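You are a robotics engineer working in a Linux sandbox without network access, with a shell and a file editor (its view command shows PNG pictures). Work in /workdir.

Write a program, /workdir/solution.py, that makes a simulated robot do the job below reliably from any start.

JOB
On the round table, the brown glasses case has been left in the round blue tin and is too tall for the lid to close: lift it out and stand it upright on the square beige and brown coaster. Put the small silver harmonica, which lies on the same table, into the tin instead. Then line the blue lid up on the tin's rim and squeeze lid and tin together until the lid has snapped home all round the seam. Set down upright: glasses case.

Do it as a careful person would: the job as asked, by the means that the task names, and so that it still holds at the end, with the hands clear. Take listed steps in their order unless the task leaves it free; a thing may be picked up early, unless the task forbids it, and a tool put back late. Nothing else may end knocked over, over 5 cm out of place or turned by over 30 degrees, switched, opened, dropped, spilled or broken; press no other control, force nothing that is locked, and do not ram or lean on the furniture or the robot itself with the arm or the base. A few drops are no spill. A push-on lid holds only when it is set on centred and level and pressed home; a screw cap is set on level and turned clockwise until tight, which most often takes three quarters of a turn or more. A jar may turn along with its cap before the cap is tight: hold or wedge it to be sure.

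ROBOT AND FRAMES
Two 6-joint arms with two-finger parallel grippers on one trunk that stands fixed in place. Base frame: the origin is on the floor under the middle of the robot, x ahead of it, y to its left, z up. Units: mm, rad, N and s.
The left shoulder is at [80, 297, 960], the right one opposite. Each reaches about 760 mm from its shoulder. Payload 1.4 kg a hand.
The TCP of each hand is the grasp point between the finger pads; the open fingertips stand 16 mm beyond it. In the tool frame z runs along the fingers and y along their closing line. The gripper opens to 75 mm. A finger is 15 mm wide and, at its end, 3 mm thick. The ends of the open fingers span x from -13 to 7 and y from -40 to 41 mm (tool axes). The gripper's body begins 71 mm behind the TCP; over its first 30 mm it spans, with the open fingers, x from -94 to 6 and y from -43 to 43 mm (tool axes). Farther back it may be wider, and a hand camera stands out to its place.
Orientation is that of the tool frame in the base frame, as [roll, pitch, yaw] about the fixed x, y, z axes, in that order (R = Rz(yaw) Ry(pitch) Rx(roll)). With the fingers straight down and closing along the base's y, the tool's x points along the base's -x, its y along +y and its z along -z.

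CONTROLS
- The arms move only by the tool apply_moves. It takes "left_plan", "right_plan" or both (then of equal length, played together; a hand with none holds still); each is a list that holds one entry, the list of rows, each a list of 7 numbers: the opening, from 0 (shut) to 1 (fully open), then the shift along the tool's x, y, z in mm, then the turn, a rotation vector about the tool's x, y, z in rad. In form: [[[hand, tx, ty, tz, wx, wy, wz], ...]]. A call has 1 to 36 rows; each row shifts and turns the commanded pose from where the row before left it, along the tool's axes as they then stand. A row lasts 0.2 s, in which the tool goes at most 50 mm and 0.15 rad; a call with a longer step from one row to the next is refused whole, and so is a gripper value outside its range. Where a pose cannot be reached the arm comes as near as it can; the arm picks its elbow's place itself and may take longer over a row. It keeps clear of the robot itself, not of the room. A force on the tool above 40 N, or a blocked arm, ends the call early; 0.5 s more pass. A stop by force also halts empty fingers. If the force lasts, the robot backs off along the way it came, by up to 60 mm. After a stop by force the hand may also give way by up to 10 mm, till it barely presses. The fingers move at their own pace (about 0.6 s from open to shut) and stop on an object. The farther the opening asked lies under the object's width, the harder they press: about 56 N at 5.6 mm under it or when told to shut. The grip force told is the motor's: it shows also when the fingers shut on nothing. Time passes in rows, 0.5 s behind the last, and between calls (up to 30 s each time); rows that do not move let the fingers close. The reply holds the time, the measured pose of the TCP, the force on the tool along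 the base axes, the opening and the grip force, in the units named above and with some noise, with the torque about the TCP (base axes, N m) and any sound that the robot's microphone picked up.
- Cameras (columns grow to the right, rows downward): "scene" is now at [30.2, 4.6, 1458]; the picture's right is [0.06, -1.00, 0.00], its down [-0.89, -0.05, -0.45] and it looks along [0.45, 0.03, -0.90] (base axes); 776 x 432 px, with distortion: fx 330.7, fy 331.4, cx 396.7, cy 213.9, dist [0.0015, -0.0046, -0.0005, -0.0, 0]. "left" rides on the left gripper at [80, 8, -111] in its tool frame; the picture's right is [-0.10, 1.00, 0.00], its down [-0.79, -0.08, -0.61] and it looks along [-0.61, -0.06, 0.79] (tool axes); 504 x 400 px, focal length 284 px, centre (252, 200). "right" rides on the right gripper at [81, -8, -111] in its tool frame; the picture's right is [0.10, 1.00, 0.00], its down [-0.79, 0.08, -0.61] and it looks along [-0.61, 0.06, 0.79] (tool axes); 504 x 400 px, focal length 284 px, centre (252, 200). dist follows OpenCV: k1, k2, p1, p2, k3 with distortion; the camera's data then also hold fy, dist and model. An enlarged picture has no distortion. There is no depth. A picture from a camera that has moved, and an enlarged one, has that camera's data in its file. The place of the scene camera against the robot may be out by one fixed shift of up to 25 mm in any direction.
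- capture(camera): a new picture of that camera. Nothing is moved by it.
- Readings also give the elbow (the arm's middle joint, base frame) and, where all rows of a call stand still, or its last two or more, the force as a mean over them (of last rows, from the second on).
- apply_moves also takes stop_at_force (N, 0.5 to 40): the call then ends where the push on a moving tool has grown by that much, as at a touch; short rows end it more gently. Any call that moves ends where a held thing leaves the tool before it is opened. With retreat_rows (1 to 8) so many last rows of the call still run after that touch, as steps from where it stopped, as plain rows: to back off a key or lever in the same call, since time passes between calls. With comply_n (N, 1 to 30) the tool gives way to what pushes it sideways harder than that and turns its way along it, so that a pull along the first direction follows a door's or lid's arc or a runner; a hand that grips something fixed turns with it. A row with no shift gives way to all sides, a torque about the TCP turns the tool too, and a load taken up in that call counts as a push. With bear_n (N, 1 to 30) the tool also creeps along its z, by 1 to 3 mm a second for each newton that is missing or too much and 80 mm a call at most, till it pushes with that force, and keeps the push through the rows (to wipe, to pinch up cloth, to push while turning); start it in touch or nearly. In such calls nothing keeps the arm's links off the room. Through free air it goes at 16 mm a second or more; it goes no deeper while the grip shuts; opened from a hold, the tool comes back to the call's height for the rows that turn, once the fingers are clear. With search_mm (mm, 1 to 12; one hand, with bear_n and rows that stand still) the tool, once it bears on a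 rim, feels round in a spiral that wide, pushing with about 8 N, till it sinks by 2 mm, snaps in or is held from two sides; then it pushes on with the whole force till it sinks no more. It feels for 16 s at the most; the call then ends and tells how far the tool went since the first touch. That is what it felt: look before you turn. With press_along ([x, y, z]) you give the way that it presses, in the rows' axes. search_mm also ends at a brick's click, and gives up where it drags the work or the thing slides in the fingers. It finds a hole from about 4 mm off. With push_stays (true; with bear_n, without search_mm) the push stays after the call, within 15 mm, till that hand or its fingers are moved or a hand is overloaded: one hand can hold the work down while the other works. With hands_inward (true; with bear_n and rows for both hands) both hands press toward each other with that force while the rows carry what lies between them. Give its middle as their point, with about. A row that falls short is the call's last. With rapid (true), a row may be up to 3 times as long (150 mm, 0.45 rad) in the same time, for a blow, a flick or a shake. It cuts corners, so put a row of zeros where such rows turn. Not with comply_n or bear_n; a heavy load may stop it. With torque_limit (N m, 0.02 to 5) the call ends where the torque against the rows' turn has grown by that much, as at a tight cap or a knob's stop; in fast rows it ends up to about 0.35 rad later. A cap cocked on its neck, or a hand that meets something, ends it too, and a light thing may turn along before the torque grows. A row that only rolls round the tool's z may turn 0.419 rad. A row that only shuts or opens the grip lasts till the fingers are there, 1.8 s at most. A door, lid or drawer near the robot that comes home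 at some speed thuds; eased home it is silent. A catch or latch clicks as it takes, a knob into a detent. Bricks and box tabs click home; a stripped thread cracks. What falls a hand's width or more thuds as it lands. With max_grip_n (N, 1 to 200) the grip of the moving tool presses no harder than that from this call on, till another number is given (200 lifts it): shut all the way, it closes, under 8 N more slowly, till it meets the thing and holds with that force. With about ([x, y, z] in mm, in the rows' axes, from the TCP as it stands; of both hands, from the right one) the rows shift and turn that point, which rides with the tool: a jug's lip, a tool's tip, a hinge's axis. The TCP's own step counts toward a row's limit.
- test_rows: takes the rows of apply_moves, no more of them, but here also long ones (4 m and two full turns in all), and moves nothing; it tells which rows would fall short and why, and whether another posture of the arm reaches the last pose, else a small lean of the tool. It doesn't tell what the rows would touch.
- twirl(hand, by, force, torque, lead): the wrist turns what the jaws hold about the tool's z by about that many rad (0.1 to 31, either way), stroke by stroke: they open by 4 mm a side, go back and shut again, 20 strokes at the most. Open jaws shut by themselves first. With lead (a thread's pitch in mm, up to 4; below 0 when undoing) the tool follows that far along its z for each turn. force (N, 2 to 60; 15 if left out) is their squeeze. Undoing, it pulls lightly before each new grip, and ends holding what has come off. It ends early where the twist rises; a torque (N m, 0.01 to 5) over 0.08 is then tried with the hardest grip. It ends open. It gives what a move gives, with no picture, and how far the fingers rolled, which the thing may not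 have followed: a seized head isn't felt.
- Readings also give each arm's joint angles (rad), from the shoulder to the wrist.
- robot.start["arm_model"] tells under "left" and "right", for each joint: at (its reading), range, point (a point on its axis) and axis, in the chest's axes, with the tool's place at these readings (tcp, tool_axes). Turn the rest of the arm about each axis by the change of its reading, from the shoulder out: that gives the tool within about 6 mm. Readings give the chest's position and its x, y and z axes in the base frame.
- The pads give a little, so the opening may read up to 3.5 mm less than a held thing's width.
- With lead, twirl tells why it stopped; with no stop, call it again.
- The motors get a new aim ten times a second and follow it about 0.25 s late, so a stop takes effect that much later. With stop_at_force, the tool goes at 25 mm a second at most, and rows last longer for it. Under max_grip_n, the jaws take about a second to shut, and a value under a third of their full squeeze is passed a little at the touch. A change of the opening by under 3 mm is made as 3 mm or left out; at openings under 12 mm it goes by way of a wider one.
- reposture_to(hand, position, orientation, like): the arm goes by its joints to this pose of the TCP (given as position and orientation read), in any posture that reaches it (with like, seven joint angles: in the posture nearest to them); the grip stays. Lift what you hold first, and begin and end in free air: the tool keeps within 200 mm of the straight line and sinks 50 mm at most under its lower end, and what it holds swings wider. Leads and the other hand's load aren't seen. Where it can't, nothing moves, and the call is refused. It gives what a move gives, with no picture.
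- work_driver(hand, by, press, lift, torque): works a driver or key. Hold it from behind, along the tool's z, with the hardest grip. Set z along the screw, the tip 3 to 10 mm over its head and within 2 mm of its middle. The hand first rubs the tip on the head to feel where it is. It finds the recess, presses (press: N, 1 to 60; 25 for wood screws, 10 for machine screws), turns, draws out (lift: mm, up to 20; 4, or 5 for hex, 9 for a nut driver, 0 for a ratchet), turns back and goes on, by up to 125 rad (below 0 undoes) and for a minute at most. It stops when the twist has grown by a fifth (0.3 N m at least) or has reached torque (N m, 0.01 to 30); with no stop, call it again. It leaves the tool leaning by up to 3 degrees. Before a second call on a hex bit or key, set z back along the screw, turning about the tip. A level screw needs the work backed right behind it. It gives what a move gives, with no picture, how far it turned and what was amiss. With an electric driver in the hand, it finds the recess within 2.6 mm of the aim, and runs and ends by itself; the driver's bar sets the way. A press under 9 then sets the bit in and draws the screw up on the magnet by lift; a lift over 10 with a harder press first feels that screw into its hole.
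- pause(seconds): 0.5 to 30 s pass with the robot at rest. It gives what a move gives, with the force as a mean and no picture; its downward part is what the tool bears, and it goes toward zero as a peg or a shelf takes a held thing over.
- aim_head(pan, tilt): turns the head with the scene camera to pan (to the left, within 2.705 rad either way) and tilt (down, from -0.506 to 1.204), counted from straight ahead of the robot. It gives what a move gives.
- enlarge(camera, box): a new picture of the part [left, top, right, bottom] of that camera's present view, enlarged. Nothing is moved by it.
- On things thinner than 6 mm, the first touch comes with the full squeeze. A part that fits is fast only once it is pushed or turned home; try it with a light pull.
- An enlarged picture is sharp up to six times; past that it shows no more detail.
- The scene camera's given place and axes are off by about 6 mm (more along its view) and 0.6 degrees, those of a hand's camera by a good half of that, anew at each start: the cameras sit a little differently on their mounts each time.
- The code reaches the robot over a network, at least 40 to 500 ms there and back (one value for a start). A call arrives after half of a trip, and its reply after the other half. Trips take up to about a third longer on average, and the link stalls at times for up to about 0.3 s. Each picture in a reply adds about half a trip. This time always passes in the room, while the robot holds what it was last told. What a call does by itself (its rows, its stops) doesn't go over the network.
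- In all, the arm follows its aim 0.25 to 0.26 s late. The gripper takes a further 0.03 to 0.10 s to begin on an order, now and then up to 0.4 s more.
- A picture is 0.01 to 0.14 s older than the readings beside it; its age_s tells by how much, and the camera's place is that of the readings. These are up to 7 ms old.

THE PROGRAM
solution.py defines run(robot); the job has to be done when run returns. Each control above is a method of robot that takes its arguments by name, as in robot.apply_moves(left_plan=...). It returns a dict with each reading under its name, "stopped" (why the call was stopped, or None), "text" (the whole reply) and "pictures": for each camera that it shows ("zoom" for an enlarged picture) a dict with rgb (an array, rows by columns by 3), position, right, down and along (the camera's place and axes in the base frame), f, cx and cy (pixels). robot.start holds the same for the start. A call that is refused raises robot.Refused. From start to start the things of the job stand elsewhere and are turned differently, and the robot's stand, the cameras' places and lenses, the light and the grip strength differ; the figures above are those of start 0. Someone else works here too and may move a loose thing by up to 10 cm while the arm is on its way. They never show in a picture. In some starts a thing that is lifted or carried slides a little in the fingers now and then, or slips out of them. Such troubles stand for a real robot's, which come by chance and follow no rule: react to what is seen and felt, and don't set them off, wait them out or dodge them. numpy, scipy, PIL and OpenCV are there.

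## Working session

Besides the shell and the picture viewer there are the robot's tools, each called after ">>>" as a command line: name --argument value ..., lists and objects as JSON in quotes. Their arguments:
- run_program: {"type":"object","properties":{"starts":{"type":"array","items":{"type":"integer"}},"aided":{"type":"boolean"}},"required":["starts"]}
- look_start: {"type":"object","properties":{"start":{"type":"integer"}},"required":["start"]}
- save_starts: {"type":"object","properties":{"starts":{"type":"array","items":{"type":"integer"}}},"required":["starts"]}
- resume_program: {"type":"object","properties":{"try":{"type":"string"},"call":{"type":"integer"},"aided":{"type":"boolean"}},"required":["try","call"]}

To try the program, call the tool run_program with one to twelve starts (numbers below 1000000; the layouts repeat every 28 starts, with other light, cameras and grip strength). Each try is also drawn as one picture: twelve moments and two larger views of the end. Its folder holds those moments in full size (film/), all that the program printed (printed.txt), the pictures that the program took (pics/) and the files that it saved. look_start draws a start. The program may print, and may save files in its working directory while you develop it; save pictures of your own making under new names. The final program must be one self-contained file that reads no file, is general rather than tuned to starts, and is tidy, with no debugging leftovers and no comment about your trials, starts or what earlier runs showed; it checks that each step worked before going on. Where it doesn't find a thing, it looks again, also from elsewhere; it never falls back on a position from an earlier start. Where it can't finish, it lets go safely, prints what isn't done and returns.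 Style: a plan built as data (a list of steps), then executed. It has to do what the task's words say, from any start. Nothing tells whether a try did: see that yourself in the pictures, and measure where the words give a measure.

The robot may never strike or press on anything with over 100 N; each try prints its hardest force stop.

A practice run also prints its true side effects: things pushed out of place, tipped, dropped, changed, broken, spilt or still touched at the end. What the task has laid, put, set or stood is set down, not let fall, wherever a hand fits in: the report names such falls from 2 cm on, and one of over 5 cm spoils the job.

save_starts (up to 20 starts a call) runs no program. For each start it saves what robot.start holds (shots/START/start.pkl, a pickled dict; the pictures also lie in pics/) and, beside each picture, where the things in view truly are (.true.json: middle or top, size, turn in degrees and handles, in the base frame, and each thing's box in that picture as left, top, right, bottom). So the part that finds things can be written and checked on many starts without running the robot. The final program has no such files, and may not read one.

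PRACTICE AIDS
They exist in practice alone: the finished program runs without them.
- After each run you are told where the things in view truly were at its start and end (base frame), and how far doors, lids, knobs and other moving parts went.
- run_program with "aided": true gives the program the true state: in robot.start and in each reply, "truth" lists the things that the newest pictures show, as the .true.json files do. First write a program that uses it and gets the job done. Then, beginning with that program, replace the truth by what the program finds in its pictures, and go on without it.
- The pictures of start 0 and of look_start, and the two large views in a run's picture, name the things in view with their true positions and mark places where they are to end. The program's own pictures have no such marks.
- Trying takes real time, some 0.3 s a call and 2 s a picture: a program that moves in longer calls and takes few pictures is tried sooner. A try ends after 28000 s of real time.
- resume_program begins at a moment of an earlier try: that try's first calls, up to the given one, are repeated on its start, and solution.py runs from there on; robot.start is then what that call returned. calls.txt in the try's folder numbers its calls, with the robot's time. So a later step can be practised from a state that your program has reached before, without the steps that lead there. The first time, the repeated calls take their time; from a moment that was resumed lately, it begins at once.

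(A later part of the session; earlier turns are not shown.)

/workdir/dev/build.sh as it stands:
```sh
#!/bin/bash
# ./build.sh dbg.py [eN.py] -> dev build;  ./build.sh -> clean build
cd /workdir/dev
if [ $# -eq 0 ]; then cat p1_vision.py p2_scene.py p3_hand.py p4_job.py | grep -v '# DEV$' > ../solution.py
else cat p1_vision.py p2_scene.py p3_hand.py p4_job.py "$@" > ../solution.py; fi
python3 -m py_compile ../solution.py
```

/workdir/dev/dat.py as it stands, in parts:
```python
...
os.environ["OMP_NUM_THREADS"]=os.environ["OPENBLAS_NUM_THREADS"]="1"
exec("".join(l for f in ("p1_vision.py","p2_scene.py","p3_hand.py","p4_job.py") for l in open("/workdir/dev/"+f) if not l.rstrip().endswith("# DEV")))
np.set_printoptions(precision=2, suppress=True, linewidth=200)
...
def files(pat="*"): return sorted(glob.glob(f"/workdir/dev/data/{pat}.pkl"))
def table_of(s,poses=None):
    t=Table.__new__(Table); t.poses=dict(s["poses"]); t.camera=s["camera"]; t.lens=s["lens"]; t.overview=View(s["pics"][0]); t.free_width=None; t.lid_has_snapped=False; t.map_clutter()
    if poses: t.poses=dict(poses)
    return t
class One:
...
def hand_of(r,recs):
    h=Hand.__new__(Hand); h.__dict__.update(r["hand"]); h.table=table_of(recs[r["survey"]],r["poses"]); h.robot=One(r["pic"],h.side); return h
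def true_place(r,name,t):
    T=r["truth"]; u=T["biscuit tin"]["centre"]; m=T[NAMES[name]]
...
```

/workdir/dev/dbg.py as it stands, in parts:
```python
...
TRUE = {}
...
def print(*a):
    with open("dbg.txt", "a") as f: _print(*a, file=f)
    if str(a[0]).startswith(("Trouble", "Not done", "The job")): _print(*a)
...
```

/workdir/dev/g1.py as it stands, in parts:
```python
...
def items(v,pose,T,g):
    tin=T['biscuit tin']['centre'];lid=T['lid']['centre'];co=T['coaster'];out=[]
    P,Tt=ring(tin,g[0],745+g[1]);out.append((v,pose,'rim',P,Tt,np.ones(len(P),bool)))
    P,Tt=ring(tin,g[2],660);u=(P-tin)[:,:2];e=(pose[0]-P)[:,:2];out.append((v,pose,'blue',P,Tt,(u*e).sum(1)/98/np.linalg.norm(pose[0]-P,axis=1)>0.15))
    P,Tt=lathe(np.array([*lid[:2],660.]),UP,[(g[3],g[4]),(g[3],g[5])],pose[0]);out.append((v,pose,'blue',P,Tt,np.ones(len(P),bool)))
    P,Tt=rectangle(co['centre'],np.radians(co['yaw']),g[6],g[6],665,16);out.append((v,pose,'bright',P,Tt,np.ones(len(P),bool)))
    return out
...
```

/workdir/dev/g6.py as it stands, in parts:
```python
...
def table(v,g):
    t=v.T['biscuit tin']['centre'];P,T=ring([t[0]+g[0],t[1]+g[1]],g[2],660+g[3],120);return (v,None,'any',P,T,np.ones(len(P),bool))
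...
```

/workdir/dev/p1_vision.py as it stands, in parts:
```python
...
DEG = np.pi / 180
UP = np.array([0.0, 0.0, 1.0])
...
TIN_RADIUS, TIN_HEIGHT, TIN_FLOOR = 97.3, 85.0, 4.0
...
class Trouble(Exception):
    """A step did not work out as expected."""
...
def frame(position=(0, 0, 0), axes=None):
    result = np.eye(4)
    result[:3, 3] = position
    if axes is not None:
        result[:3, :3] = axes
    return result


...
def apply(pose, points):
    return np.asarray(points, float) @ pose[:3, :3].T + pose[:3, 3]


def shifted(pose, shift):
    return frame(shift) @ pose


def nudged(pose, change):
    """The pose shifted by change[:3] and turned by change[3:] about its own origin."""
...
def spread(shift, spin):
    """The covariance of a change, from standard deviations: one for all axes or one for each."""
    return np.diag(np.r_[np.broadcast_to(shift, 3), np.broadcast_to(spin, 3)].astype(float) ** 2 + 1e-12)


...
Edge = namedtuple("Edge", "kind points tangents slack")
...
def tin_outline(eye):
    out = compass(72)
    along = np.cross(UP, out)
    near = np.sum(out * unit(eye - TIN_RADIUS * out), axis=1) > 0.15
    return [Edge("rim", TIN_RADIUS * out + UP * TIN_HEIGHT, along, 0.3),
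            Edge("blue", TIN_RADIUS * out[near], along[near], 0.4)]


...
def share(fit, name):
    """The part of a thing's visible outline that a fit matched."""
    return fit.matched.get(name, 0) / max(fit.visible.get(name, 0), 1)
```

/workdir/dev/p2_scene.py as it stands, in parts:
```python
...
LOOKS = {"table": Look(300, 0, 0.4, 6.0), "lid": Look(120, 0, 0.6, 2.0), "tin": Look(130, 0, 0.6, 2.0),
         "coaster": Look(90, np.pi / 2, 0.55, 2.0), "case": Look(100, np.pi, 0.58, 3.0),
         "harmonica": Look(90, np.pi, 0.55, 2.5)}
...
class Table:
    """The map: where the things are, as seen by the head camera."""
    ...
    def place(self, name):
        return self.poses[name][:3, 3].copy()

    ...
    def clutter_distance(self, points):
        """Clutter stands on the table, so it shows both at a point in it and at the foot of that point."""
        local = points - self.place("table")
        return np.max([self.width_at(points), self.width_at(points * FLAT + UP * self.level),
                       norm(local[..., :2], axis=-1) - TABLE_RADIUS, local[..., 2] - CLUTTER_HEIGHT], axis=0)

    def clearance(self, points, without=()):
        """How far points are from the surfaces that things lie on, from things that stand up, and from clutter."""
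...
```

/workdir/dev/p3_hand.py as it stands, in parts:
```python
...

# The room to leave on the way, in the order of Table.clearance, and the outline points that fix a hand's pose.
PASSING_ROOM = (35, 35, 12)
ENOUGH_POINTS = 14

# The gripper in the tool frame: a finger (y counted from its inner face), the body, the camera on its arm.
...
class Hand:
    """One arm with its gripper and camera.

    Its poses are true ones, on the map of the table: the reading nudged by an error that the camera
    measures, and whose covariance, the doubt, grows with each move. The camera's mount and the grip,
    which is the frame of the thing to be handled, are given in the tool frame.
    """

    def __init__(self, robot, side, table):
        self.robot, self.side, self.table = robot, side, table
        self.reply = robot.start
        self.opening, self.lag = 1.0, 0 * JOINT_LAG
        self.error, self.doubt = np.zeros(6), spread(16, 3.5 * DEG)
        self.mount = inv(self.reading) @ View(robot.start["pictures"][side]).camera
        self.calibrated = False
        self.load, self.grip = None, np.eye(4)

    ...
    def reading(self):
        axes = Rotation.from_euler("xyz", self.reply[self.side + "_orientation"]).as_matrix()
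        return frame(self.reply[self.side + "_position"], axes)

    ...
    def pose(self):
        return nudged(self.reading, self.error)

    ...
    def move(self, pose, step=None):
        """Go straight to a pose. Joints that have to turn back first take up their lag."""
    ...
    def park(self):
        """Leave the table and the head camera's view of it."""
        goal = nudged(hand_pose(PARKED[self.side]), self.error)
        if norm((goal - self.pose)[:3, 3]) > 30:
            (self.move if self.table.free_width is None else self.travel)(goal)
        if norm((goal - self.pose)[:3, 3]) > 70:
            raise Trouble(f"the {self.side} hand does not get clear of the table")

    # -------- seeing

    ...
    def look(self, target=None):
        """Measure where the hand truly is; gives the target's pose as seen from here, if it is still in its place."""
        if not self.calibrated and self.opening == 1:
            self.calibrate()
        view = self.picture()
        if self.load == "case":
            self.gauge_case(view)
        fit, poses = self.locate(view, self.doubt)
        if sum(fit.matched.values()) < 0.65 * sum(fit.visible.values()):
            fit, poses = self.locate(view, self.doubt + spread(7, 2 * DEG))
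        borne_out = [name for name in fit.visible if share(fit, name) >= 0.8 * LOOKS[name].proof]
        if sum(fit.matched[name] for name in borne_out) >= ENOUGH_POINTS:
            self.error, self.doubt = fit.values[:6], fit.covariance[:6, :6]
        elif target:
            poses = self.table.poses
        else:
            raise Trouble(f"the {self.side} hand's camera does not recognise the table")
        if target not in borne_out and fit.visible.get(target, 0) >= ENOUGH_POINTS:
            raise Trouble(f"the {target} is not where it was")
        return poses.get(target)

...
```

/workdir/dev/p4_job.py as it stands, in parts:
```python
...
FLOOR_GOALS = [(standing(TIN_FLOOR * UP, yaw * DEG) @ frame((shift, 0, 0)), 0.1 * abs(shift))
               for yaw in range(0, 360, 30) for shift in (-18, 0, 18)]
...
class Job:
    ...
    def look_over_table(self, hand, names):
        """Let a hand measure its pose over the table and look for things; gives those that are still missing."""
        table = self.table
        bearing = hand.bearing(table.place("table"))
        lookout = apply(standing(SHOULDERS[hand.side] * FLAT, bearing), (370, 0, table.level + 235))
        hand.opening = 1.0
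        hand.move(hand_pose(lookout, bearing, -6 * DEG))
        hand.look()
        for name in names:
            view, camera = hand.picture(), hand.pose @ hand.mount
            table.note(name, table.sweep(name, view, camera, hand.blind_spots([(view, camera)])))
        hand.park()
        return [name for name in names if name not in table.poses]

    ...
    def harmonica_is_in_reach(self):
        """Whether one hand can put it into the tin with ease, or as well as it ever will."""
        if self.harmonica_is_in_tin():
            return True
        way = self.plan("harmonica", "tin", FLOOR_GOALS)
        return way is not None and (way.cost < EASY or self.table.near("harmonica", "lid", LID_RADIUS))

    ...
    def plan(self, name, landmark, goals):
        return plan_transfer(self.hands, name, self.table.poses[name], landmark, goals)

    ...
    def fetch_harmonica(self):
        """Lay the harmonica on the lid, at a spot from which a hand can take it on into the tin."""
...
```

View /workdir/pics/v.png

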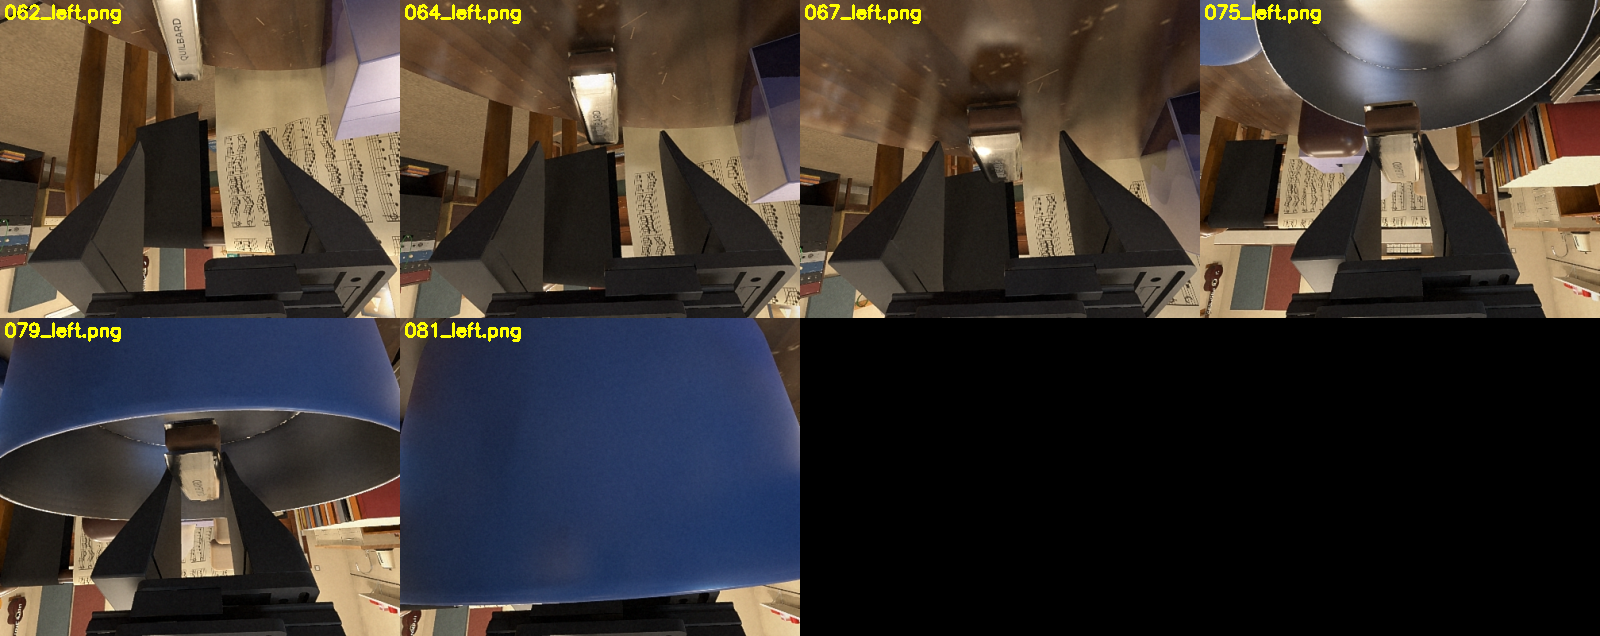

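```bash
cd /workdir/dev
cat > w4.py <<'E'
from dat import *
np.set_printoptions(precision=1)
R=pickle.load(open("/tmp/w2.pkl","rb")); by={}
for r in R: by.setdefault(r["f"],[]).append(r)
rows=[]; low=[]
for f,rs in by.items():
    recs=pickle.load(open(f"data/{f}.pkl","rb")); anchor={}
    for r in rs:
        rec=recs[r["i"]]; h=Hand.__new__(Hand); h.__dict__.update(rec["hand"]); e=r["fits"][-1][0]; z=h.reading[:3,2]
        if h.side not in anchor: anchor[h.side]=(e,z); continue
        a,z0=anchor[h.side]; ex=a+np.r_[np.cross(a[3:],150*(z-z0)),0,0,0]
        first=recs[r["i"]-1]["kind"]=="survey"
        if f[:3] not in("024","025") and f!="013_start2": rows.append((first,norm((e-ex)[:3]),np.degrees(norm((e-ex)[3:])),norm((e-r["prior"])[:3]),np.degrees(norm((e-r["prior"])[3:])),h.side=="left",norm((e-a)[:3])))
        eye=(nudged(h.reading,e)@h.mount)[:3,3]-rec["poses"]["tin"][:3,3]
        if r["target"]=="tin": low.append((round(eye[2]),round(norm(eye[:2])),r["fits"][-1][1].get("tin"),f))
A=np.array(rows); q=[50,90,99,100]
for name,m in (("first after park",A[:,0]>0),("all left",A[:,5]>0),("all right",A[:,5]==0)):
    print(name,m.sum(),"anchor",np.percentile(A[m,1],q),np.percentile(A[m,2],q),"plain",np.percentile(A[m,6],q),"prior",np.percentile(A[m,3],q),np.percentile(A[m,4],q))
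print(sorted(low,key=lambda x:x[0])[:14])
# moves of things between consecutive replies
for d in sorted(glob.glob("/workdir/runs/0*/dbg.txt")):
    L=open(d).read().split("\n")
    for i,l in enumerate(L):
        if "not where it was" in l:
            b=[x for x in L[:i] if x.startswith("   TRUE tin")][-1:]; a=[x for x in L[i:] if x.startswith("   TRUE tin")][:1]
            if a and b and "013_start2" not in d:
                n=l.split()[2][:3]; g=lambda s:(re.findall(n+r" \[[^\]]*\] \S+",s) or ["?"])[0]
                print(d[14:-8],g(b[0]),"->",g(a[0]))
E
python3 w4.py
```

```text
Traceback (most recent call last):
  File "/workdir/dev/w4.py", line 14, in <module>
    eye=(nudged(h.reading,e)@h.mount)[:3,3]-rec["poses"]["tin"][:3,3]
                                            ~~~~~~~~~~~~^^^^^^^
KeyError: 'tin'
```

```bash
cd /workdir/dev; sed -i 's/^        eye=(nudged/        if "tin" not in rec["poses"]: continue\n        eye=(nudged/' w4.py; python3 w4.py
```

```text
first after park 173 anchor [ 7.1 11.3 14.7 18.8] [1.2 2.2 3.5 4.2] plain [ 7.2 10.1 18.5 19.8] prior [ 5.9 11.  18.5 20.7] [1.3 2.5 4.2 5.6]
all left 873 anchor [ 7.1 11.6 16.2 18.3] [1.2 2.4 3.8 4.8] plain [ 7.2 10.4 14.1 15.5] prior [ 1.3  8.2 15.2 20.7] [0.3 1.8 3.2 5.6]
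all right 235 anchor [ 8.7 14.5 19.3 27. ] [2.  3.6 4.8 5.1] plain [ 9.6 17.8 25.7 33.8] prior [ 1.9  9.7 16.2 29.2] [0.4 2.  3.6 4.1]
[(85, 143, (25, 34), '021_start39'), (87, 142, (30, 32), '020_start29'), (91, 144, (31, 35), '020_start24'), (96, 136, (28, 28), '018_start11'), (105, 140, (31, 35), '013_start5'), (106, 138, (33, 34), '019_start17'), (113, 149, (54, 54), '014_start8'), (113, 132, (27, 28), '018_start12'), (113, 146, (52, 53), '021_start39'), (115, 142, (44, 45), '013_start3'), (115, 135, (32, 33), '024_start3045'), (117, 144, (47, 47), '020_start29'), (118, 148, (54, 54), '013_start6'), (118, 131, (30, 30), '020_start28')]
013_start5 har [ 197. -263.    0.] 60/0 -> har [ 196. -263.    0.] 58/0
013_start6 cas [0. 0. 4.] 90/0 -> cas [0. 0. 4.] 90/0
014_start11 har [ 208. -286.    0.] 157/0 -> har [ 185. -226.    0.] 155/0
014_start11 cas [0. 0. 4.] 90/0 -> cas [0. 0. 4.] 90/0
018_start10 har [ 119. -265.    0.] -70/0 -> har [  91. -308.    0.] -73/0
018_start5 har [ 197. -263.    0.] 60/0 -> har [ 197. -263.    0.] 60/0
018_start6 har [ 141. -227.    0.] -95/0 -> har [  82. -299.    0.] -96/0
019_start16 har [ 138. -270.    0.] -8/0 -> har [ 193. -239.    0.] -9/0
019_start23 har [ 136. -203.    0.] -158/0 -> har [ 151. -254.    0.] -154/0
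020_start30 har [ 215. -263.    0.] 73/0 -> har [ 164. -240.    0.] 72/0
020_start32 har [ 166. -274.    0.] -2/0 -> har [ 132. -318.    0.] -2/0
020_start35 har [ 165. -247.    0.] 178/0 -> har [ 127. -313.    0.] 177/0
021_start38 coa [ 135. -110.    0.] 90/0 -> coa [ 135. -110.    0.] 90/0
022_start3 har [ 143. -278.    0.] -151/0 -> har [ 194. -269.    0.] -150/0
024_start3045 har [  98. -223.    0.] 102/0 -> har [ 152. -298.    0.] 103/0
029_start7010 har [ 119. -265.    0.] -70/0 -> har [ 200. -254.    0.] -73/0
```

```bash
cd /workdir/dev; cat > w5.py <<'E'
from dat import *
from multiprocessing import Pool
np.set_printoptions(precision=0)
def job_of(recs):
    job=Job.__new__(Job); job.table=t=table_of(recs[0]); job.hands=[]
    for r in recs[1:3]:
        h=hand_of(r,recs); h.table=t; h.error=r["error"]; job.hands.append(h)
    return job
def spots(t,n,seed):
    rg=np.random.default_rng(seed); p0=t.poses["harmonica"]; out=[]
    body=np.array([(x,y,5) for x in np.linspace(-51,51,7) for y in (-14,14)])
    while len(out)<n:
        a=rg.uniform(0,2*np.pi); p=nudged(p0,[*(rg.uniform(50,100)*np.array([np.cos(a),np.sin(a)])),0,0,0,rg.normal()*3*DEG])
        if norm((p[:3,3]-t.place("table"))[:2])>235: continue
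        b,s,c=t.clearance(apply(p,body),["harmonica"])
        if min(b.min()-3,s.min(),c.min())<0: continue
        out.append(p)
    return out
def one(f):
    recs=pickle.load(open(f,"rb")); job=job_of(recs); t=job.table; res=[]
    r0=norm((t.place("harmonica")-t.place("table"))[:2]); tc=t.place("table")-t.place("tin")
    for p in spots(t,12,1):
        t.poses["harmonica"]=p; got=[]
        job.transfer=lambda n,w:got.append(w)
        if job.harmonica_is_in_reach(): w=job.plan("harmonica","tin",FLOOR_GOALS)
        else: job.fetch_harmonica(); w=got[0]
        res.append((p,w and w.cost))
    return f,t.place("tin"),tc,r0,res
if __name__=="__main__":
    fs={int(f.split("start")[1][:-4])%28:f for f in files("0*")}
    with Pool(2) as p: R=p.map(one,[fs[k] for k in sorted(fs)],1)
    pickle.dump(R,open("/tmp/w5.pkl","wb"))
    for f,tin,tc,r0,res in R: print(f[18:-4],tin[:2],tc[:2],round(r0),[c and round(c) for _,c in res])
    c=[c for *_,res in R for _,c in res]; print("none",sum(x is None for x in c),">150",sum(x is not None and x>150 for x in c),"of",len(c))
E
time python3 w5.py
```

```text
020_start28 [473. 242.] [  78. -114.] 178 [78, 132, 99, 70, 66, 214, 27, 81, 288, 120, 29, 167]
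020_start29 [429. 277.] [  79. -114.] 110 [48, 86, 28, 48, 57, 50, 29, 60, 43, 32, 32, 52]
020_start30 [379. 277.] [  78. -114.] 202 [31, 48, 35, 39, 35, 35, 34, 48, 60, 40, 44, 38]
020_start31 [432. 235.] [  79. -113.] 177 [50, 67, 49, 43, 42, 21, 24, 74, 61, 22, 69, 54]
020_start32 [438. 219.] [  77. -114.] 182 [62, 101, 26, 34, 71, 48, 54, 332, 23, 26, 26, 368]
021_start61 [487. 280.] [  78. -114.] 190 [59, 93, 63, 70, 66, 63, 65, 90, 131, 73, 82, 69]
020_start34 [429. 239.] [  78. -115.] 130 [132, 73, 57, 153, 34, 73, 85, 71, 33, 34, 99, 57]
020_start35 [426. 240.] [  77. -113.] 160 [72, 49, 324, 274, 92, 32, 26, 28, 60, 134, 51, 30]
020_start36 [486. 218.] [  76. -114.] 175 [120, 237, 46, 88, 32, 37, 36, 195, 36, 55, 53, 39]
021_start37 [430. 214.] [  77. -115.] 175 [62, 77, 53, 56, 70, 44, 68, 80, 69, 61, 77, 56]
029_start7010 [420. 228.] [  78. -115.] 156 [80, 89, 276, 123, 136, 32, 318, 106, 201, 87, 33, 112]
021_start39 [396. 292.] [  79. -114.] 215 [12, 71, 16, 266, 125, 119, 305, 17, 13, 291, 11, 21]
021_start40 [491. 243.] [  79. -113.] 148 [161, 93, None, 240, 93, None, 108, 235, 91, 36, 40, 145]
021_start41 [493. 234.] [  78. -114.] 189 [73, 121, 77, 51, 69, 153, 34, 71, 164, 114, 107, 164]
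014_start14 [374. 222.] [  78. -116.] 159 [48, 34, 29, 55, 22, 31, 21, 70, 40, 58, 33, 21]
014_start15 [443. 235.] [  75. -114.] 197 [138, 49, 36, 71, 61, 58, 121, 29, 25, 151, 45, 133]
019_start16 [474. 218.] [  77. -114.] 166 [91, 170, 63, 32, 120, 47, 147, 30, 32, 380, 152, 61]
019_start17 [359. 281.] [  77. -114.] 180 [54, 94, 24, 8, 99, 52, 52, 293, 17, 20, 296, 73]
019_start18 [413. 223.] [  80. -114.] 182 [96, 116, 64, 61, 123, 74, 83, 114, 126, 75, 111, 73]
026_start47 [424. 278.] [  78. -114.] 120 [128, 53, 312, 57, 61, 53, 26, 67, 44, 23, 65, 53]
019_start20 [414. 223.] [  79. -113.] 189 [292, 44, 29, 34, 29, 32, 442, 30, 35, 478, 48, 34]
026_start49 [483. 231.] [  78. -113.] 111 [140, 103, 244, 116, 126, 394, 107, 134, 84, 102, 69, 90]
019_start22 [375. 209.] [  77. -115.] 202 [25, 38, 26, 29, 28, 28, 28, 42, 54, 32, 34, 30]
019_start23 [415. 275.] [  78. -116.] 105 [53, 124, 50, 62, 55, 33, 66, 47, 36, 56, 43, 48]
020_start24 [440. 238.] [  77. -114.] 112 [92, 50, 161, 50, 63, 290, 54, 64, 45, 58, 40, 45]
020_start25 [367. 291.] [  80. -113.] 160 [57, 39, 77, 66, 73, 11, 20, 45, 68, 38, 21, 31]
019_start26 [480. 269.] [  78. -115.] 180 [None, 61, 39, 47, 42, None, 42, None, 59, 48, 48, 42]
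020_start27 [375. 228.] [  78. -115.] 213 [18, 26, 282, 33, 25, 21, 18, 60, 52, 31, 21, 31]
none 5 >150 37 of 336
real	7m23.151s
user	14m4.625s
sys	0m15.432s
```

```bash
cd /workdir/dev; cat > w6.py <<'E'
from w5 import *
R=pickle.load(open("/tmp/w5.pkl","rb"))
recs=pickle.load(open(R[0][0],"rb")); t=table_of(recs[0]); o=t.place("tin")
S=1.7; im=np.full((1000,1000,3),255,np.uint8)
def px(p): return (int(500-(p[1]+114)*S),int(520-(p[0]-78)*S))
g=np.array([(x,y,5) for x in range(-190,350,4) for y in range(-380,160,4)])
c=t.clutter_distance(g+o)
for p in g[(c<0)]: cv2.circle(im,px(p),3,(200,200,200),-1)
for n,r in (("table",260),("tin",97),("lid",100),("coaster",47)): cv2.circle(im,px(t.place(n)-o),int(r*S),(0,0,0),1)
for f,tin,tc,r0,res in R:
    for p,c in res:
        a,b=apply(p,[(-51,0,0),(51,0,0)])-tin
        col=(0,0,255) if c is None else (0,140,255) if c>150 else (170,230,170)
        if c is not None and c<=150: cv2.circle(im,px((a+b)/2),3,col,-1)
        else: cv2.line(im,px(a),px(b),col,2); cv2.putText(im,str(c and round(c)),px((a+b)/2),0,0.45,(0,0,0),1)
for x,y in ((185,-226),(91,-308),(82,-299),(193,-239),(151,-254),(164,-240),(132,-318),(127,-313),(194,-269),(152,-298),(200,-254),(183,-239)): cv2.circle(im,px((x,y)),6,(255,0,0),-1)
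cv2.imwrite("/workdir/pics/v.png",im)
E
python3 w6.py
```

```text
(no output)
```

View /workdir/pics/v.png

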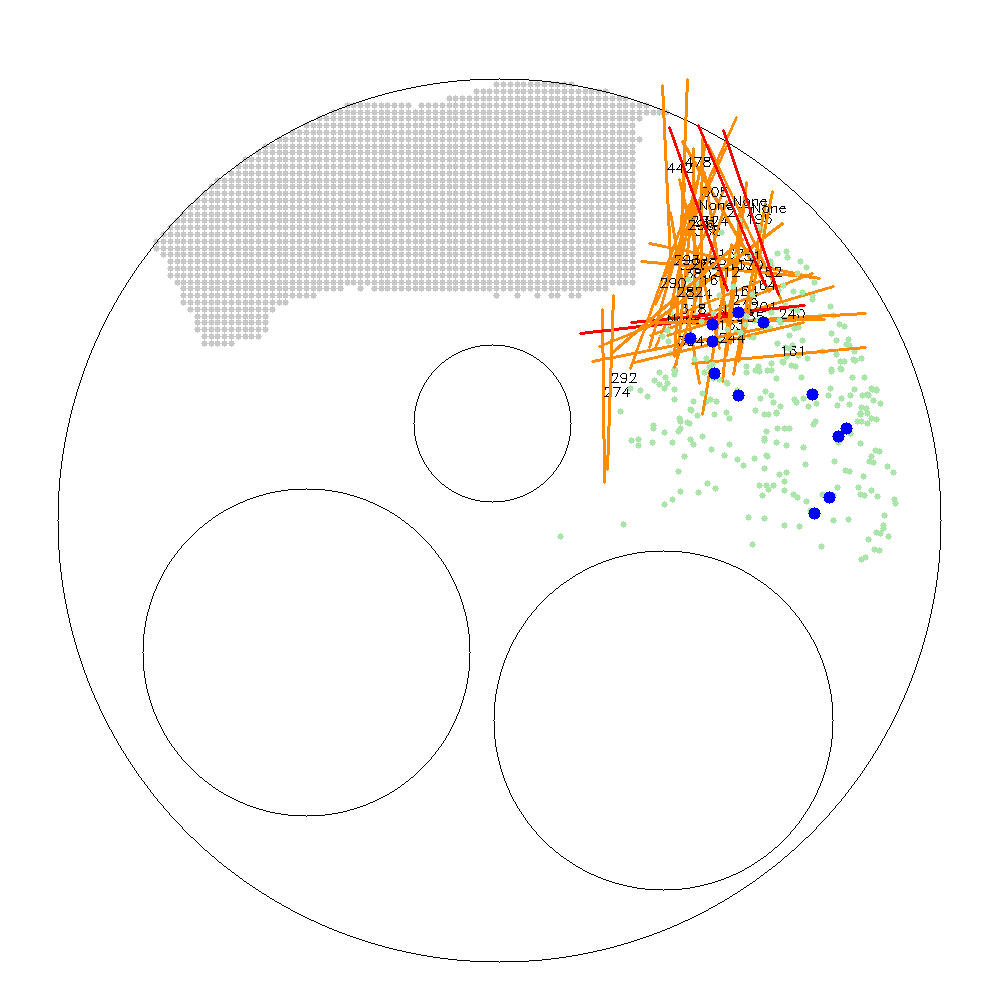

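```bash
cd /workdir/dev; mkdir -p bak/v28 && cp p1_vision.py p2_scene.py p3_hand.py p4_job.py bak/v28/; cat ed.py; python3 - <<'E'
def sub(f,a,b):
    s=open(f).read(); assert s.count(a)==1,(f,a,s.count(a)); open(f,"w").write(s.replace(a,b))
sub("p1_vision.py",'''    return [Edge("rim", TIN_RADIUS * out + UP * TIN_HEIGHT, along, 0.3),
''','''    rim = near | (eye[2] > TIN_HEIGHT)
    return [Edge("rim", TIN_RADIUS * out[rim] + UP * TIN_HEIGHT, along[rim], 0.3),
''')
sub("p3_hand.py",'''# The room to leave on the way, in the order of Table.clearance, and the outline points that fix a hand's pose.
PASSING_ROOM = (35, 35, 12)
ENOUGH_POINTS = 14
''','''# The room to leave on the way, in the order of Table.clearance; the outline points that fix a hand's pose;
# and how far that pose may stray from where the hand's usual error puts it.
PASSING_ROOM = (35, 35, 12)
ENOUGH_POINTS = 14
GREATEST_STRAY = 40
''')
sub("p3_hand.py",'''    measures, and whose covariance, the doubt, grows with each move. The camera's mount and the grip,
    which is the frame of the thing to be handled, are given in the tool frame.
''','''    measures, and whose covariance, the doubt, grows with each move. Each step starts anew from the usual
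    error, which is measured with the whole table in view. The camera's mount and the grip, which is the
    frame of the thing to be handled, are given in the tool frame.
''')
sub("p3_hand.py",'''        self.error, self.doubt = np.zeros(6), spread(16, 3.5 * DEG)
''','''        self.error = self.usual_error = np.zeros(6)
        self.doubt = self.usual_doubt = spread(16, 3.5 * DEG)
''')
sub("p3_hand.py",'''            raise Trouble(f"the {self.side} hand does not get clear of the table")
''','''            raise Trouble(f"the {self.side} hand does not get clear of the table")
        self.error, self.doubt = self.usual_error, self.usual_doubt
''')
sub("p3_hand.py",'''            fit, poses = self.locate(view, self.doubt + spread(7, 2 * DEG))
        borne_out = [name for name in fit.visible if share(fit, name) >= 0.8 * LOOKS[name].proof]
''','''            # A moved target must not pass for an error of the hand, so the other things decide between the fits.
            fit, poses = max(self.locate(view, self.doubt + spread(7, 2 * DEG)), (fit, poses),
                             key=lambda found: sum(n for name, n in found[0].matched.items() if name != target))
        is_credible = not target or norm(fit.values[:3] - self.usual_error[:3]) < GREATEST_STRAY
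        borne_out = [name for name in fit.visible if is_credible and share(fit, name) >= 0.8 * LOOKS[name].proof]
''')
sub("p4_job.py",'''        hand.look()
        for name in names:
''','''        hand.look()
        hand.usual_error, hand.usual_doubt = hand.error, hand.doubt + spread(5, 1.2 * DEG)
        for name in names:
''')
E
python3 - <<'E'
s=open("/workdir/dev/dat.py").read()
s=s.replace('h.robot=One(r["pic"],h.side); return h','h.robot=One(r["pic"],h.side)\n    h.usual_error=next((x["error"] for x in recs if x["kind"]=="look" and x["hand"]["side"]==h.side and "error" in x),h.error); return h')
open("/workdir/dev/dat.py","w").write(s)
E
python3 w1.py | head -4
cat > w7.py <<'E'
from dat import *
from multiprocessing import Pool
new=Hand.look
G={}; exec("".join(l for f in ("p1_vision.py","p2_scene.py","p3_hand.py") for l in open("bak/v28/"+f) if not l.rstrip().endswith("# DEV")),G)
G["Trouble"]=Trouble; old=G["Hand"].look
def one(f):
    recs=pickle.load(open(f,"rb")); out=[]; rg=np.random.default_rng(len(f)+len(recs))
    for i,r in enumerate(recs):
        if r["kind"]!="look" or r["target"]!="harmonica" or isinstance(r["result"],str) or "load" not in r["hand"]: continue
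        if recs[i-1]["kind"]=="look" and recs[i-1]["target"]: continue
        for k in range(4):
            a=rg.uniform(0,6.283); d=rg.uniform(45,80); res=[]; cache={}
            for fn in (old,new):
                h=hand_of(r,recs); h.table.poses["harmonica"]=shifted(h.table.poses["harmonica"],d*np.array([np.cos(a),np.sin(a),0]))
                def locate(view,doubt,h=h):
                    if doubt[0,0] not in cache: cache[doubt[0,0]]=Hand.locate(h,view,doubt)
                    return cache[doubt[0,0]]
                h.locate=locate
                try: fn(h,"harmonica"); ok=True
                except Trouble: ok=False
                res+= [ok,norm((h.error-r["error"])[:3])]
            out.append(res+[d])
    return out
if __name__=="__main__":
    with Pool(2) as p: A=np.array(sum(p.map(one,files("0*"),1),[]))
    print(len(A))
    for n,k in (("old",0),("new",2)): print(n,"noticed",(A[:,k]==0).sum(),"error off >20:",(A[:,k+1]>20).sum(),">30:",(A[:,k+1]>30).sum(),"max",A[:,k+1].max())
E
time python3 w7.py
```

```text
def sub(f,*pairs):
    s=open(f).read()
    for a,b in pairs:
        assert s.count(a)==1,(f,a,s.count(a))
        s=s.replace(a,b)
    open(f,'w').write(s)
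026_left [551.7 -32.7 753.3 -56.4  37.2   2.3]
    fit sd [7.2 7.2 7.1 1.5 1.6 1.6] err [-7.   4.3  5.3  1.3 -0.1 -4.4] {np.str_('lid'): (7, 7), np.str_('table'): (20, 23), np.str_('harmonica'): (0, 36)}
    fit sd [10.1 10.  10.   2.5  2.5  2.6] err [-41.4 -16.8   2.6  -3.7   4.8  -3.7] {np.str_('lid'): (1, 11), np.str_('table'): (16, 22), np.str_('harmonica'): (30, 32)}
  -> the harmonica is not where it was
460
old noticed 396 error off >20: 23 >30: 13 max 58.0273133032043
new noticed 410 error off >20: 7 >30: 2 max 39.96619052693051
real	1m18.625s
user	2m31.719s
sys	0m3.255s
```

```bash
cd /workdir/dev; ./build.sh dbg.py
```

```text
(no output)
```

>>> run_program --starts '[7010,7011,7005,16]' --aided true

```text
start 7010: the program ran to its end; ended at 211 s after 140 calls; force stops 0; side effects: none; picture: runs/030_start7010/film.png
truly, at the start (base frame, mm): glasses case middle [430.0, 230.0, 709.0], turned 90.0 degrees; coaster middle [565.0, 120.0, 662.0], turned 90.0 degrees; harmonica middle [549.0, -35.0, 670.0], turned -70.0 degrees; biscuit tin top [430.0, 230.0, 664.0], turned 90.0 degrees; biscuit tin middle [430.0, 230.0, 702.0], turned 90.0 degrees; controller piano seventh d key middle [290.0, 519.0, 758.0], slid to -0.0 (shut 0.0, open 10.0); controller piano seventh e key middle [315.0, 521.0, 758.0], slid to -0.0 (shut 0.0, open 10.0); controller piano seventh f key middle [335.0, 521.0, 758.0], slid to -0.0 (shut 0.0, open 10.0); controller piano seventh c key middle [264.0, 517.0, 758.0], slid to -0.0 (shut 0.0, open 10.0); controller piano sixth b key middle [245.0, 514.0, 758.0], slid to -0.0 (shut 0.0, open 10.0); controller piano seventh g key middle [360.0, 524.0, 758.0], slid to -0.0 (shut 0.0, open 10.0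); controller piano sixth a key middle [220.0, 512.0, 758.0], slid to -0.0 (shut 0.0, open 10.0); controller piano seventh a key middle [385.0, 526.0, 758.0], slid to -0.0 (shut 0.0, open 10.0); controller piano sixth g key middle [195.0, 509.0, 758.0], slid to -0.0 (shut 0.0, open 10.0); controller piano seventh d sharp key middle [301.0, 554.0, 770.0], slid to -0.0 (shut 0.0, open 10.0); controller piano seventh c sharp key middle [273.0, 551.0, 770.0], slid to -0.0 (shut 0.0, open 10.0)
truly, at the end (base frame, mm): glasses case middle [569.0, 117.0, 710.0], turned -180.0 degrees; coaster middle [565.0, 120.0, 662.0], turned 90.0 degrees; biscuit tin middle [430.0, 230.0, 702.0], turned 90.0 degrees; controller piano sixth b key middle [245.0, 514.0, 758.0], slid to -0.0 (shut 0.0, open 10.0); controller piano sixth a key middle [220.0, 512.0, 758.0], slid to -0.0 (shut 0.0, open 10.0); controller piano seventh c key middle [264.0, 517.0, 758.0], slid to -0.0 (shut 0.0, open 10.0); controller piano sixth g key middle [195.0, 509.0, 758.0], slid to -0.0 (shut 0.0, open 10.0); controller piano sixth a sharp key middle [231.0, 548.0, 770.0], slid to -0.0 (shut 0.0, open 10.0); controller piano seventh d key middle [290.0, 519.0, 758.0], slid to -0.0 (shut 0.0, open 10.0); controller piano sixth g sharp key middle [205.0, 545.0, 770.0], slid to -0.0 (shut 0.0, open 10.0); controller piano seventh c sharp key middle [273.0, 551.0, 770.0], slid to -0.0 (shut 0.0, open 10.0); controller piano sixth f key middle [170.0, 507.0, 758.0], slid to -0.0 (shut 0.0, open 10.0); controller piano sixth f sharp key middle [178.0, 543.0, 770.0], slid to -0.0 (shut 0.0, open 10.0); controller piano seventh e key middle [315.0, 521.0, 758.0], slid to -0.0 (shut 0.0, open 10.0); controller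 piano seventh d sharp key middle [301.0, 554.0, 770.0], slid to -0.0 (shut 0.0, open 10.0); controller piano sixth e key middle [151.0, 507.0, 758.0], slid to -0.0 (shut 0.0, open 10.0)
truly, parts that move: controller piano seventh d key slides from 0 (shut) to 10 (open) mm: -0 at the start, -0 to -0 on the way, -0 at the end; controller piano seventh e key slides from 0 (shut) to 10 (open) mm: -0 at the start, -0 to -0 on the way, -0 at the end; controller piano seventh f key slides from 0 (shut) to 10 (open) mm: -0 at the start, -0 to -0 on the way, -0 at the end; controller piano seventh c key slides from 0 (shut) to 10 (open) mm: -0 at the start, -0 to -0 on the way, -0 at the end; controller piano sixth b key slides from 0 (shut) to 10 (open) mm: -0 at the start, -0 to -0 on the way, -0 at the end; controller piano seventh g key slides from 0 (shut) to 10 (open) mm: -0 at the start, -0 to -0 on the way, -0 at the end; controller piano sixth a key slides from 0 (shut) to 10 (open) mm: -0 at the start, -0 to -0 on the way, -0 at the end; controller piano seventh a key slides from 0 (shut) to 10 (open) mm: -0 at the start, -0 to -0 on the way, -0 at the end
The job is done.

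start 7011: the program ran to its end; ended at 175 s after 115 calls; force stops 0; side effects: none; picture: runs/030_start7011/film.png
truly, at the start (base frame, mm): glasses case middle [380.0, 280.0, 709.0], turned 90.0 degrees; coaster middle [515.0, 170.0, 662.0], turned 90.0 degrees; harmonica middle [588.0, -6.0, 670.0], turned 157.0 degrees; biscuit tin top [380.0, 280.0, 664.0], turned 90.0 degrees; biscuit tin middle [380.0, 280.0, 702.0], turned 90.0 degrees; lid middle [340.0, 70.0, 677.0], turned 90.0 degrees; controller piano seventh c key middle [214.0, 567.0, 758.0], slid to -0.0 (shut 0.0, open 10.0); controller piano seventh d key middle [240.0, 569.0, 758.0], slid to -0.0 (shut 0.0, open 10.0); controller piano sixth b key middle [195.0, 564.0, 758.0], slid to -0.0 (shut 0.0, open 10.0); controller piano seventh e key middle [265.0, 571.0, 758.0], slid to -0.0 (shut 0.0, open 10.0); controller piano seventh f key middle [284.0, 571.0, 758.0], slid to -0.0 (shut 0.0, open 10.0); controller piano sixth a key middle [170.0, 562.0, 758.0], slid to -0.0 (shut 0.0, open 10.0); controller piano seventh g key middle [310.0, 574.0, 758.0], slid to -0.0 (shut 0.0, open 10.0); controller piano sixth g key middle [145.0, 559.0, 758.0], slid to -0.0 (shut 0.0, open 10.0); controller piano seventh a key middle [335.0, 576.0, 758.0], slid to -0.0 (shut 0.0, open 10.0); controller piano seventh c sharp key middle [223.0, 601.0, 770.0], slid to -0.0 (shut 0.0, open 10.0)
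truly, at the end (base frame, mm): glasses case middle [514.0, 169.0, 710.0], turned -90.0 degrees; coaster middle [515.0, 170.0, 662.0], turned 90.0 degrees; biscuit tin middle [380.0, 280.0, 702.0], turned 90.0 degrees; mixer gain knob middle [425.0, -413.0, 896.0], turned to 108.0 degrees (shut 0.0, open 270.0); mixer spare plug middle [470.0, -407.0, 945.0], turned 60.0 degrees; controller piano seventh d key middle [240.0, 569.0, 758.0], slid to -0.0 (shut 0.0, open 10.0); controller piano seventh c key middle [214.0, 567.0, 758.0], slid to -0.0 (shut 0.0, open 10.0); controller piano seventh e key middle [265.0, 571.0, 758.0], slid to -0.0 (shut 0.0, open 10.0); controller piano sixth b key middle [195.0, 564.0, 758.0], slid to -0.0 (shut 0.0, open 10.0); controller piano seventh f key middle [284.0, 571.0, 758.0], slid to -0.0 (shut 0.0, open 10.0); mixer mic plug middle [455.0, -432.0, 945.0], turned 60.0 degrees; controller piano sixth a key middle [170.0, 562.0, 758.0], slid to -0.0 (shut 0.0, open 10.0); controller piano seventh g key middle [310.0, 574.0, 758.0], slid to -0.0 (shut 0.0, open 10.0); controller piano seventh c sharp key middle [223.0, 601.0, 770.0], slid to -0.0 (shut 0.0, open 10.0); controller piano seventh d sharp key middle [251.0, 604.0, 770.0], slid to -0.0 (shut 0.0, open 10.0); controller piano sixth a sharp key middle [181.0, 598.0, 770.0], slid to -0.0 (shut 0.0, open 10.0)
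truly, parts that move: controller piano seventh c key slides from 0 (shut) to 10 (open) mm: -0 at the start, -0 to -0 on the way, -0 at the end; controller piano seventh d key slides from 0 (shut) to 10 (open) mm: -0 at the start, -0 to -0 on the way, -0 at the end; controller piano sixth b key slides from 0 (shut) to 10 (open) mm: -0 at the start, -0 to -0 on the way, -0 at the end; controller piano seventh e key slides from 0 (shut) to 10 (open) mm: -0 at the start, -0 to -0 on the way, -0 at the end; controller piano seventh f key slides from 0 (shut) to 10 (open) mm: -0 at the start, -0 to -0 on the way, -0 at the end; controller piano sixth a key slides from 0 (shut) to 10 (open) mm: -0 at the start, -0 to -0 on the way, -0 at the end; controller piano seventh g key slides from 0 (shut) to 10 (open) mm: -0 at the start, -0 to -0 on the way, -0 at the end; controller piano sixth g key slides from 0 (shut) to 10 (open) mm: -0 at the start, -0 to -0 on the way, -0 at the end
The job is done.

start 7005: the program ran to its end; ended at 252 s after 158 calls; force stops 0; side effects: none; picture: runs/030_start7005/film.png
truly, at the start (base frame, mm): glasses case middle [480.0, 280.0, 709.0], turned 90.0 degrees; coaster middle [615.0, 170.0, 662.0], turned 90.0 degrees; harmonica middle [677.0, 17.0, 670.0], turned 60.0 degrees; biscuit tin top [480.0, 280.0, 664.0], turned 90.0 degrees; biscuit tin middle [480.0, 280.0, 702.0], turned 90.0 degrees; lid middle [440.0, 70.0, 677.0], turned 90.0 degrees; controller piano sixth g key middle [245.0, 559.0, 758.0], slid to -0.0 (shut 0.0, open 10.0); controller piano sixth a key middle [270.0, 562.0, 758.0], slid to -0.0 (shut 0.0, open 10.0); controller piano sixth f key middle [220.0, 557.0, 758.0],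 slid to -0.0 (shut 0.0, open 10.0); controller piano sixth b key middle [295.0, 564.0, 758.0], slid to -0.0 (shut 0.0, open 10.0); controller piano sixth e key middle [201.0, 557.0, 758.0], slid to -0.0 (shut 0.0, open 10.0); controller piano seventh c key middle [314.0, 567.0, 758.0], slid to -0.0 (shut 0.0, open 10.0); controller piano sixth d key middle [175.0, 555.0, 758.0], slid to -0.0 (shut 0.0, open 10.0); controller piano seventh d key middle [340.0, 569.0, 758.0], slid to -0.0 (shut 0.0, open 10.0); controller piano sixth c key middle [150.0, 552.0, 758.0], slid to -0.0 (shut 0.0, open 10.0); controller piano sixth g sharp key middle [255.0, 595.0, 770.0], slid to -0.0 (shut 0.0, open 10.0)
truly, at the end (base frame, mm): glasses case middle [617.0, 170.0, 710.0], turned 180.0 degrees; coaster middle [615.0, 170.0, 662.0], turned 90.0 degrees; biscuit tin middle [480.0, 280.0, 702.0], turned 90.0 degrees; controller piano sixth g key middle [245.0, 559.0, 758.0], slid to -0.0 (shut 0.0, open 10.0); controller piano sixth f key middle [220.0, 557.0, 758.0], slid to -0.0 (shut 0.0, open 10.0); controller piano sixth a key middle [270.0, 562.0, 758.0], slid to -0.0 (shut 0.0, open 10.0); controller piano sixth e key middle [201.0, 557.0, 758.0], slid to -0.0 (shut 0.0, open 10.0); controller piano sixth b key middle [295.0, 564.0, 758.0], slid to -0.0 (shut 0.0, open 10.0); controller piano sixth d key middle [175.0, 555.0, 758.0], slid to -0.0 (shut 0.0, open 10.0); controller piano sixth f sharp key middle [228.0, 593.0, 770.0], slid to -0.0 (shut 0.0, open 10.0); controller piano sixth g sharp key middle [255.0, 595.0, 770.0], slid to -0.0 (shut 0.0, open 10.0); controller piano seventh c key middle [314.0, 567.0, 758.0], slid to -0.0 (shut 0.0, open 10.0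); controller piano sixth d sharp key middle [186.0, 589.0, 770.0], slid to -0.0 (shut 0.0, open 10.0); controller piano sixth a sharp key middle [281.0, 598.0, 770.0], slid to -0.0 (shut 0.0, open 10.0); controller piano sixth c key middle [150.0, 552.0, 758.0], slid to -0.0 (shut 0.0, open 10.0); controller piano sixth c sharp key middle [159.0, 587.0, 770.0], slid to -0.0 (shut 0.0, open 10.0)
truly, parts that move: controller piano sixth g key slides from 0 (shut) to 10 (open) mm: -0 at the start, -0 to -0 on the way, -0 at the end; controller piano sixth a key slides from 0 (shut) to 10 (open) mm: -0 at the start, -0 to -0 on the way, -0 at the end; controller piano sixth f key slides from 0 (shut) to 10 (open) mm: -0 at the start, -0 to -0 on the way, -0 at the end; controller piano sixth b key slides from 0 (shut) to 10 (open) mm: -0 at the start, -0 to -0 on the way, -0 at the end; controller piano sixth e key slides from 0 (shut) to 10 (open) mm: -0 at the start, -0 to -0 on the way, -0 at the end; controller piano seventh c key slides from 0 (shut) to 10 (open) mm: -0 at the start, -0 to -0 on the way, -0 at the end; controller piano sixth d key slides from 0 (shut) to 10 (open) mm: -0 at the start, -0 to -0 on the way, -0 at the end; controller piano seventh d key slides from 0 (shut) to 10 (open) mm: -0 at the start, -0 to -0 on the way, -0 at the end
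Trouble: the lid slipped out of the fingers
The job is done.

start 16: the program ran to its end; ended at 221 s after 140 calls; force stops 0; side effects: none; picture: runs/030_start16/film.png
truly, at the start (base frame, mm): glasses case middle [480.0, 230.0, 709.0], turned 90.0 degrees; coaster middle [615.0, 120.0, 662.0], turned 90.0 degrees; harmonica middle [618.0, -40.0, 670.0], turned -8.0 degrees; biscuit tin top [480.0, 230.0, 664.0], turned 90.0 degrees; biscuit tin middle [480.0, 230.0, 702.0], turned 90.0 degrees; lid middle [440.0, 20.0, 677.0], turned 90.0 degrees; controller piano sixth b key middle [295.0, 514.0, 758.0], slid to -0.0 (shut 0.0, open 10.0); controller piano sixth a key middle [270.0, 512.0, 758.0], slid to -0.0 (shut 0.0, open 10.0); controller piano seventh c key middle [314.0, 517.0, 758.0], slid to -0.0 (shut 0.0, open 10.0); controller piano sixth g key middle [245.0, 509.0, 758.0], slid to -0.0 (shut 0.0, open 10.0); controller piano seventh d key middle [340.0, 519.0, 758.0], slid to -0.0 (shut 0.0, open 10.0); controller piano sixth f key middle [220.0, 507.0, 758.0], slid to -0.0 (shut 0.0, open 10.0); controller piano seventh e key middle [365.0, 521.0, 758.0], slid to -0.0 (shut 0.0, open 10.0); controller piano seventh f key middle [385.0, 521.0, 758.0], slid to -0.0 (shut 0.0, open 10.0); controller piano sixth e key middle [201.0, 507.0, 758.0], slid to -0.0 (shut 0.0, open 10.0); controller piano seventh g key middle [410.0, 524.0, 758.0], slid to -0.0 (shut 0.0, open 10.0)
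truly, at the end (base frame, mm): glasses case middle [617.0, 120.0, 710.0], turned 180.0 degrees; coaster middle [615.0, 120.0, 662.0], turned 90.0 degrees; biscuit tin middle [480.0, 230.0, 702.0], turned 90.0 degrees; controller piano sixth g key middle [245.0, 509.0, 758.0], slid to -0.0 (shut 0.0, open 10.0); controller piano sixth f key middle [220.0, 507.0, 758.0], slid to -0.0 (shut 0.0, open 10.0); controller piano sixth a key middle [270.0, 512.0, 758.0], slid to -0.0 (shut 0.0, open 10.0); controller piano sixth f sharp key middle [228.0, 543.0, 770.0], slid to -0.0 (shut 0.0, open 10.0); controller piano sixth g sharp key middle [255.0, 545.0, 770.0], slid to -0.0 (shut 0.0, open 10.0); controller piano sixth e key middle [201.0, 507.0, 758.0], slid to -0.0 (shut 0.0, open 10.0); controller piano sixth b key middle [295.0, 514.0, 758.0], slid to -0.0 (shut 0.0, open 10.0); controller piano sixth a sharp key middle [281.0, 548.0, 770.0], slid to -0.0 (shut 0.0, open 10.0); controller piano sixth d sharp key middle [186.0, 539.0, 770.0], slid to -0.0 (shut 0.0, open 10.0); controller piano sixth d key middle [175.0, 505.0, 758.0], slid to -0.0 (shut 0.0, open 10.0); controller piano seventh c key middle [314.0, 517.0, 758.0], slid to -0.0 (shut 0.0, open 10.0); controller piano sixth c sharp key middle [159.0, 537.0, 770.0], slid to -0.0 (shut 0.0, open 10.0); controller piano seventh c sharp key middle [323.0, 552.0, 770.0], slid to -0.0 (shut 0.0, open 10.0)
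truly, parts that move: controller piano sixth b key slides from 0 (shut) to 10 (open) mm: -0 at the start, -0 to -0 on the way, -0 at the end; controller piano sixth a key slides from 0 (shut) to 10 (open) mm: -0 at the start, -0 to -0 on the way, -0 at the end; controller piano seventh c key slides from 0 (shut) to 10 (open) mm: -0 at the start, -0 to -0 on the way, -0 at the end; controller piano sixth g key slides from 0 (shut) to 10 (open) mm: -0 at the start, -0 to -0 on the way, -0 at the end; controller piano seventh d key slides from 0 (shut) to 10 (open) mm: -0 at the start, -0 to -0 on the way, -0 at the end; controller piano sixth f key slides from 0 (shut) to 10 (open) mm: -0 at the start, -0 to -0 on the way, -0 at the end; controller piano seventh e key slides from 0 (shut) to 10 (open) mm: -0 at the start, -0 to -0 on the way, -0 at the end; controller piano seventh f key slides from 0 (shut) to 10 (open) mm: -0 at the start, -0 to -0 on the way, -0 at the end
The job is done.
```

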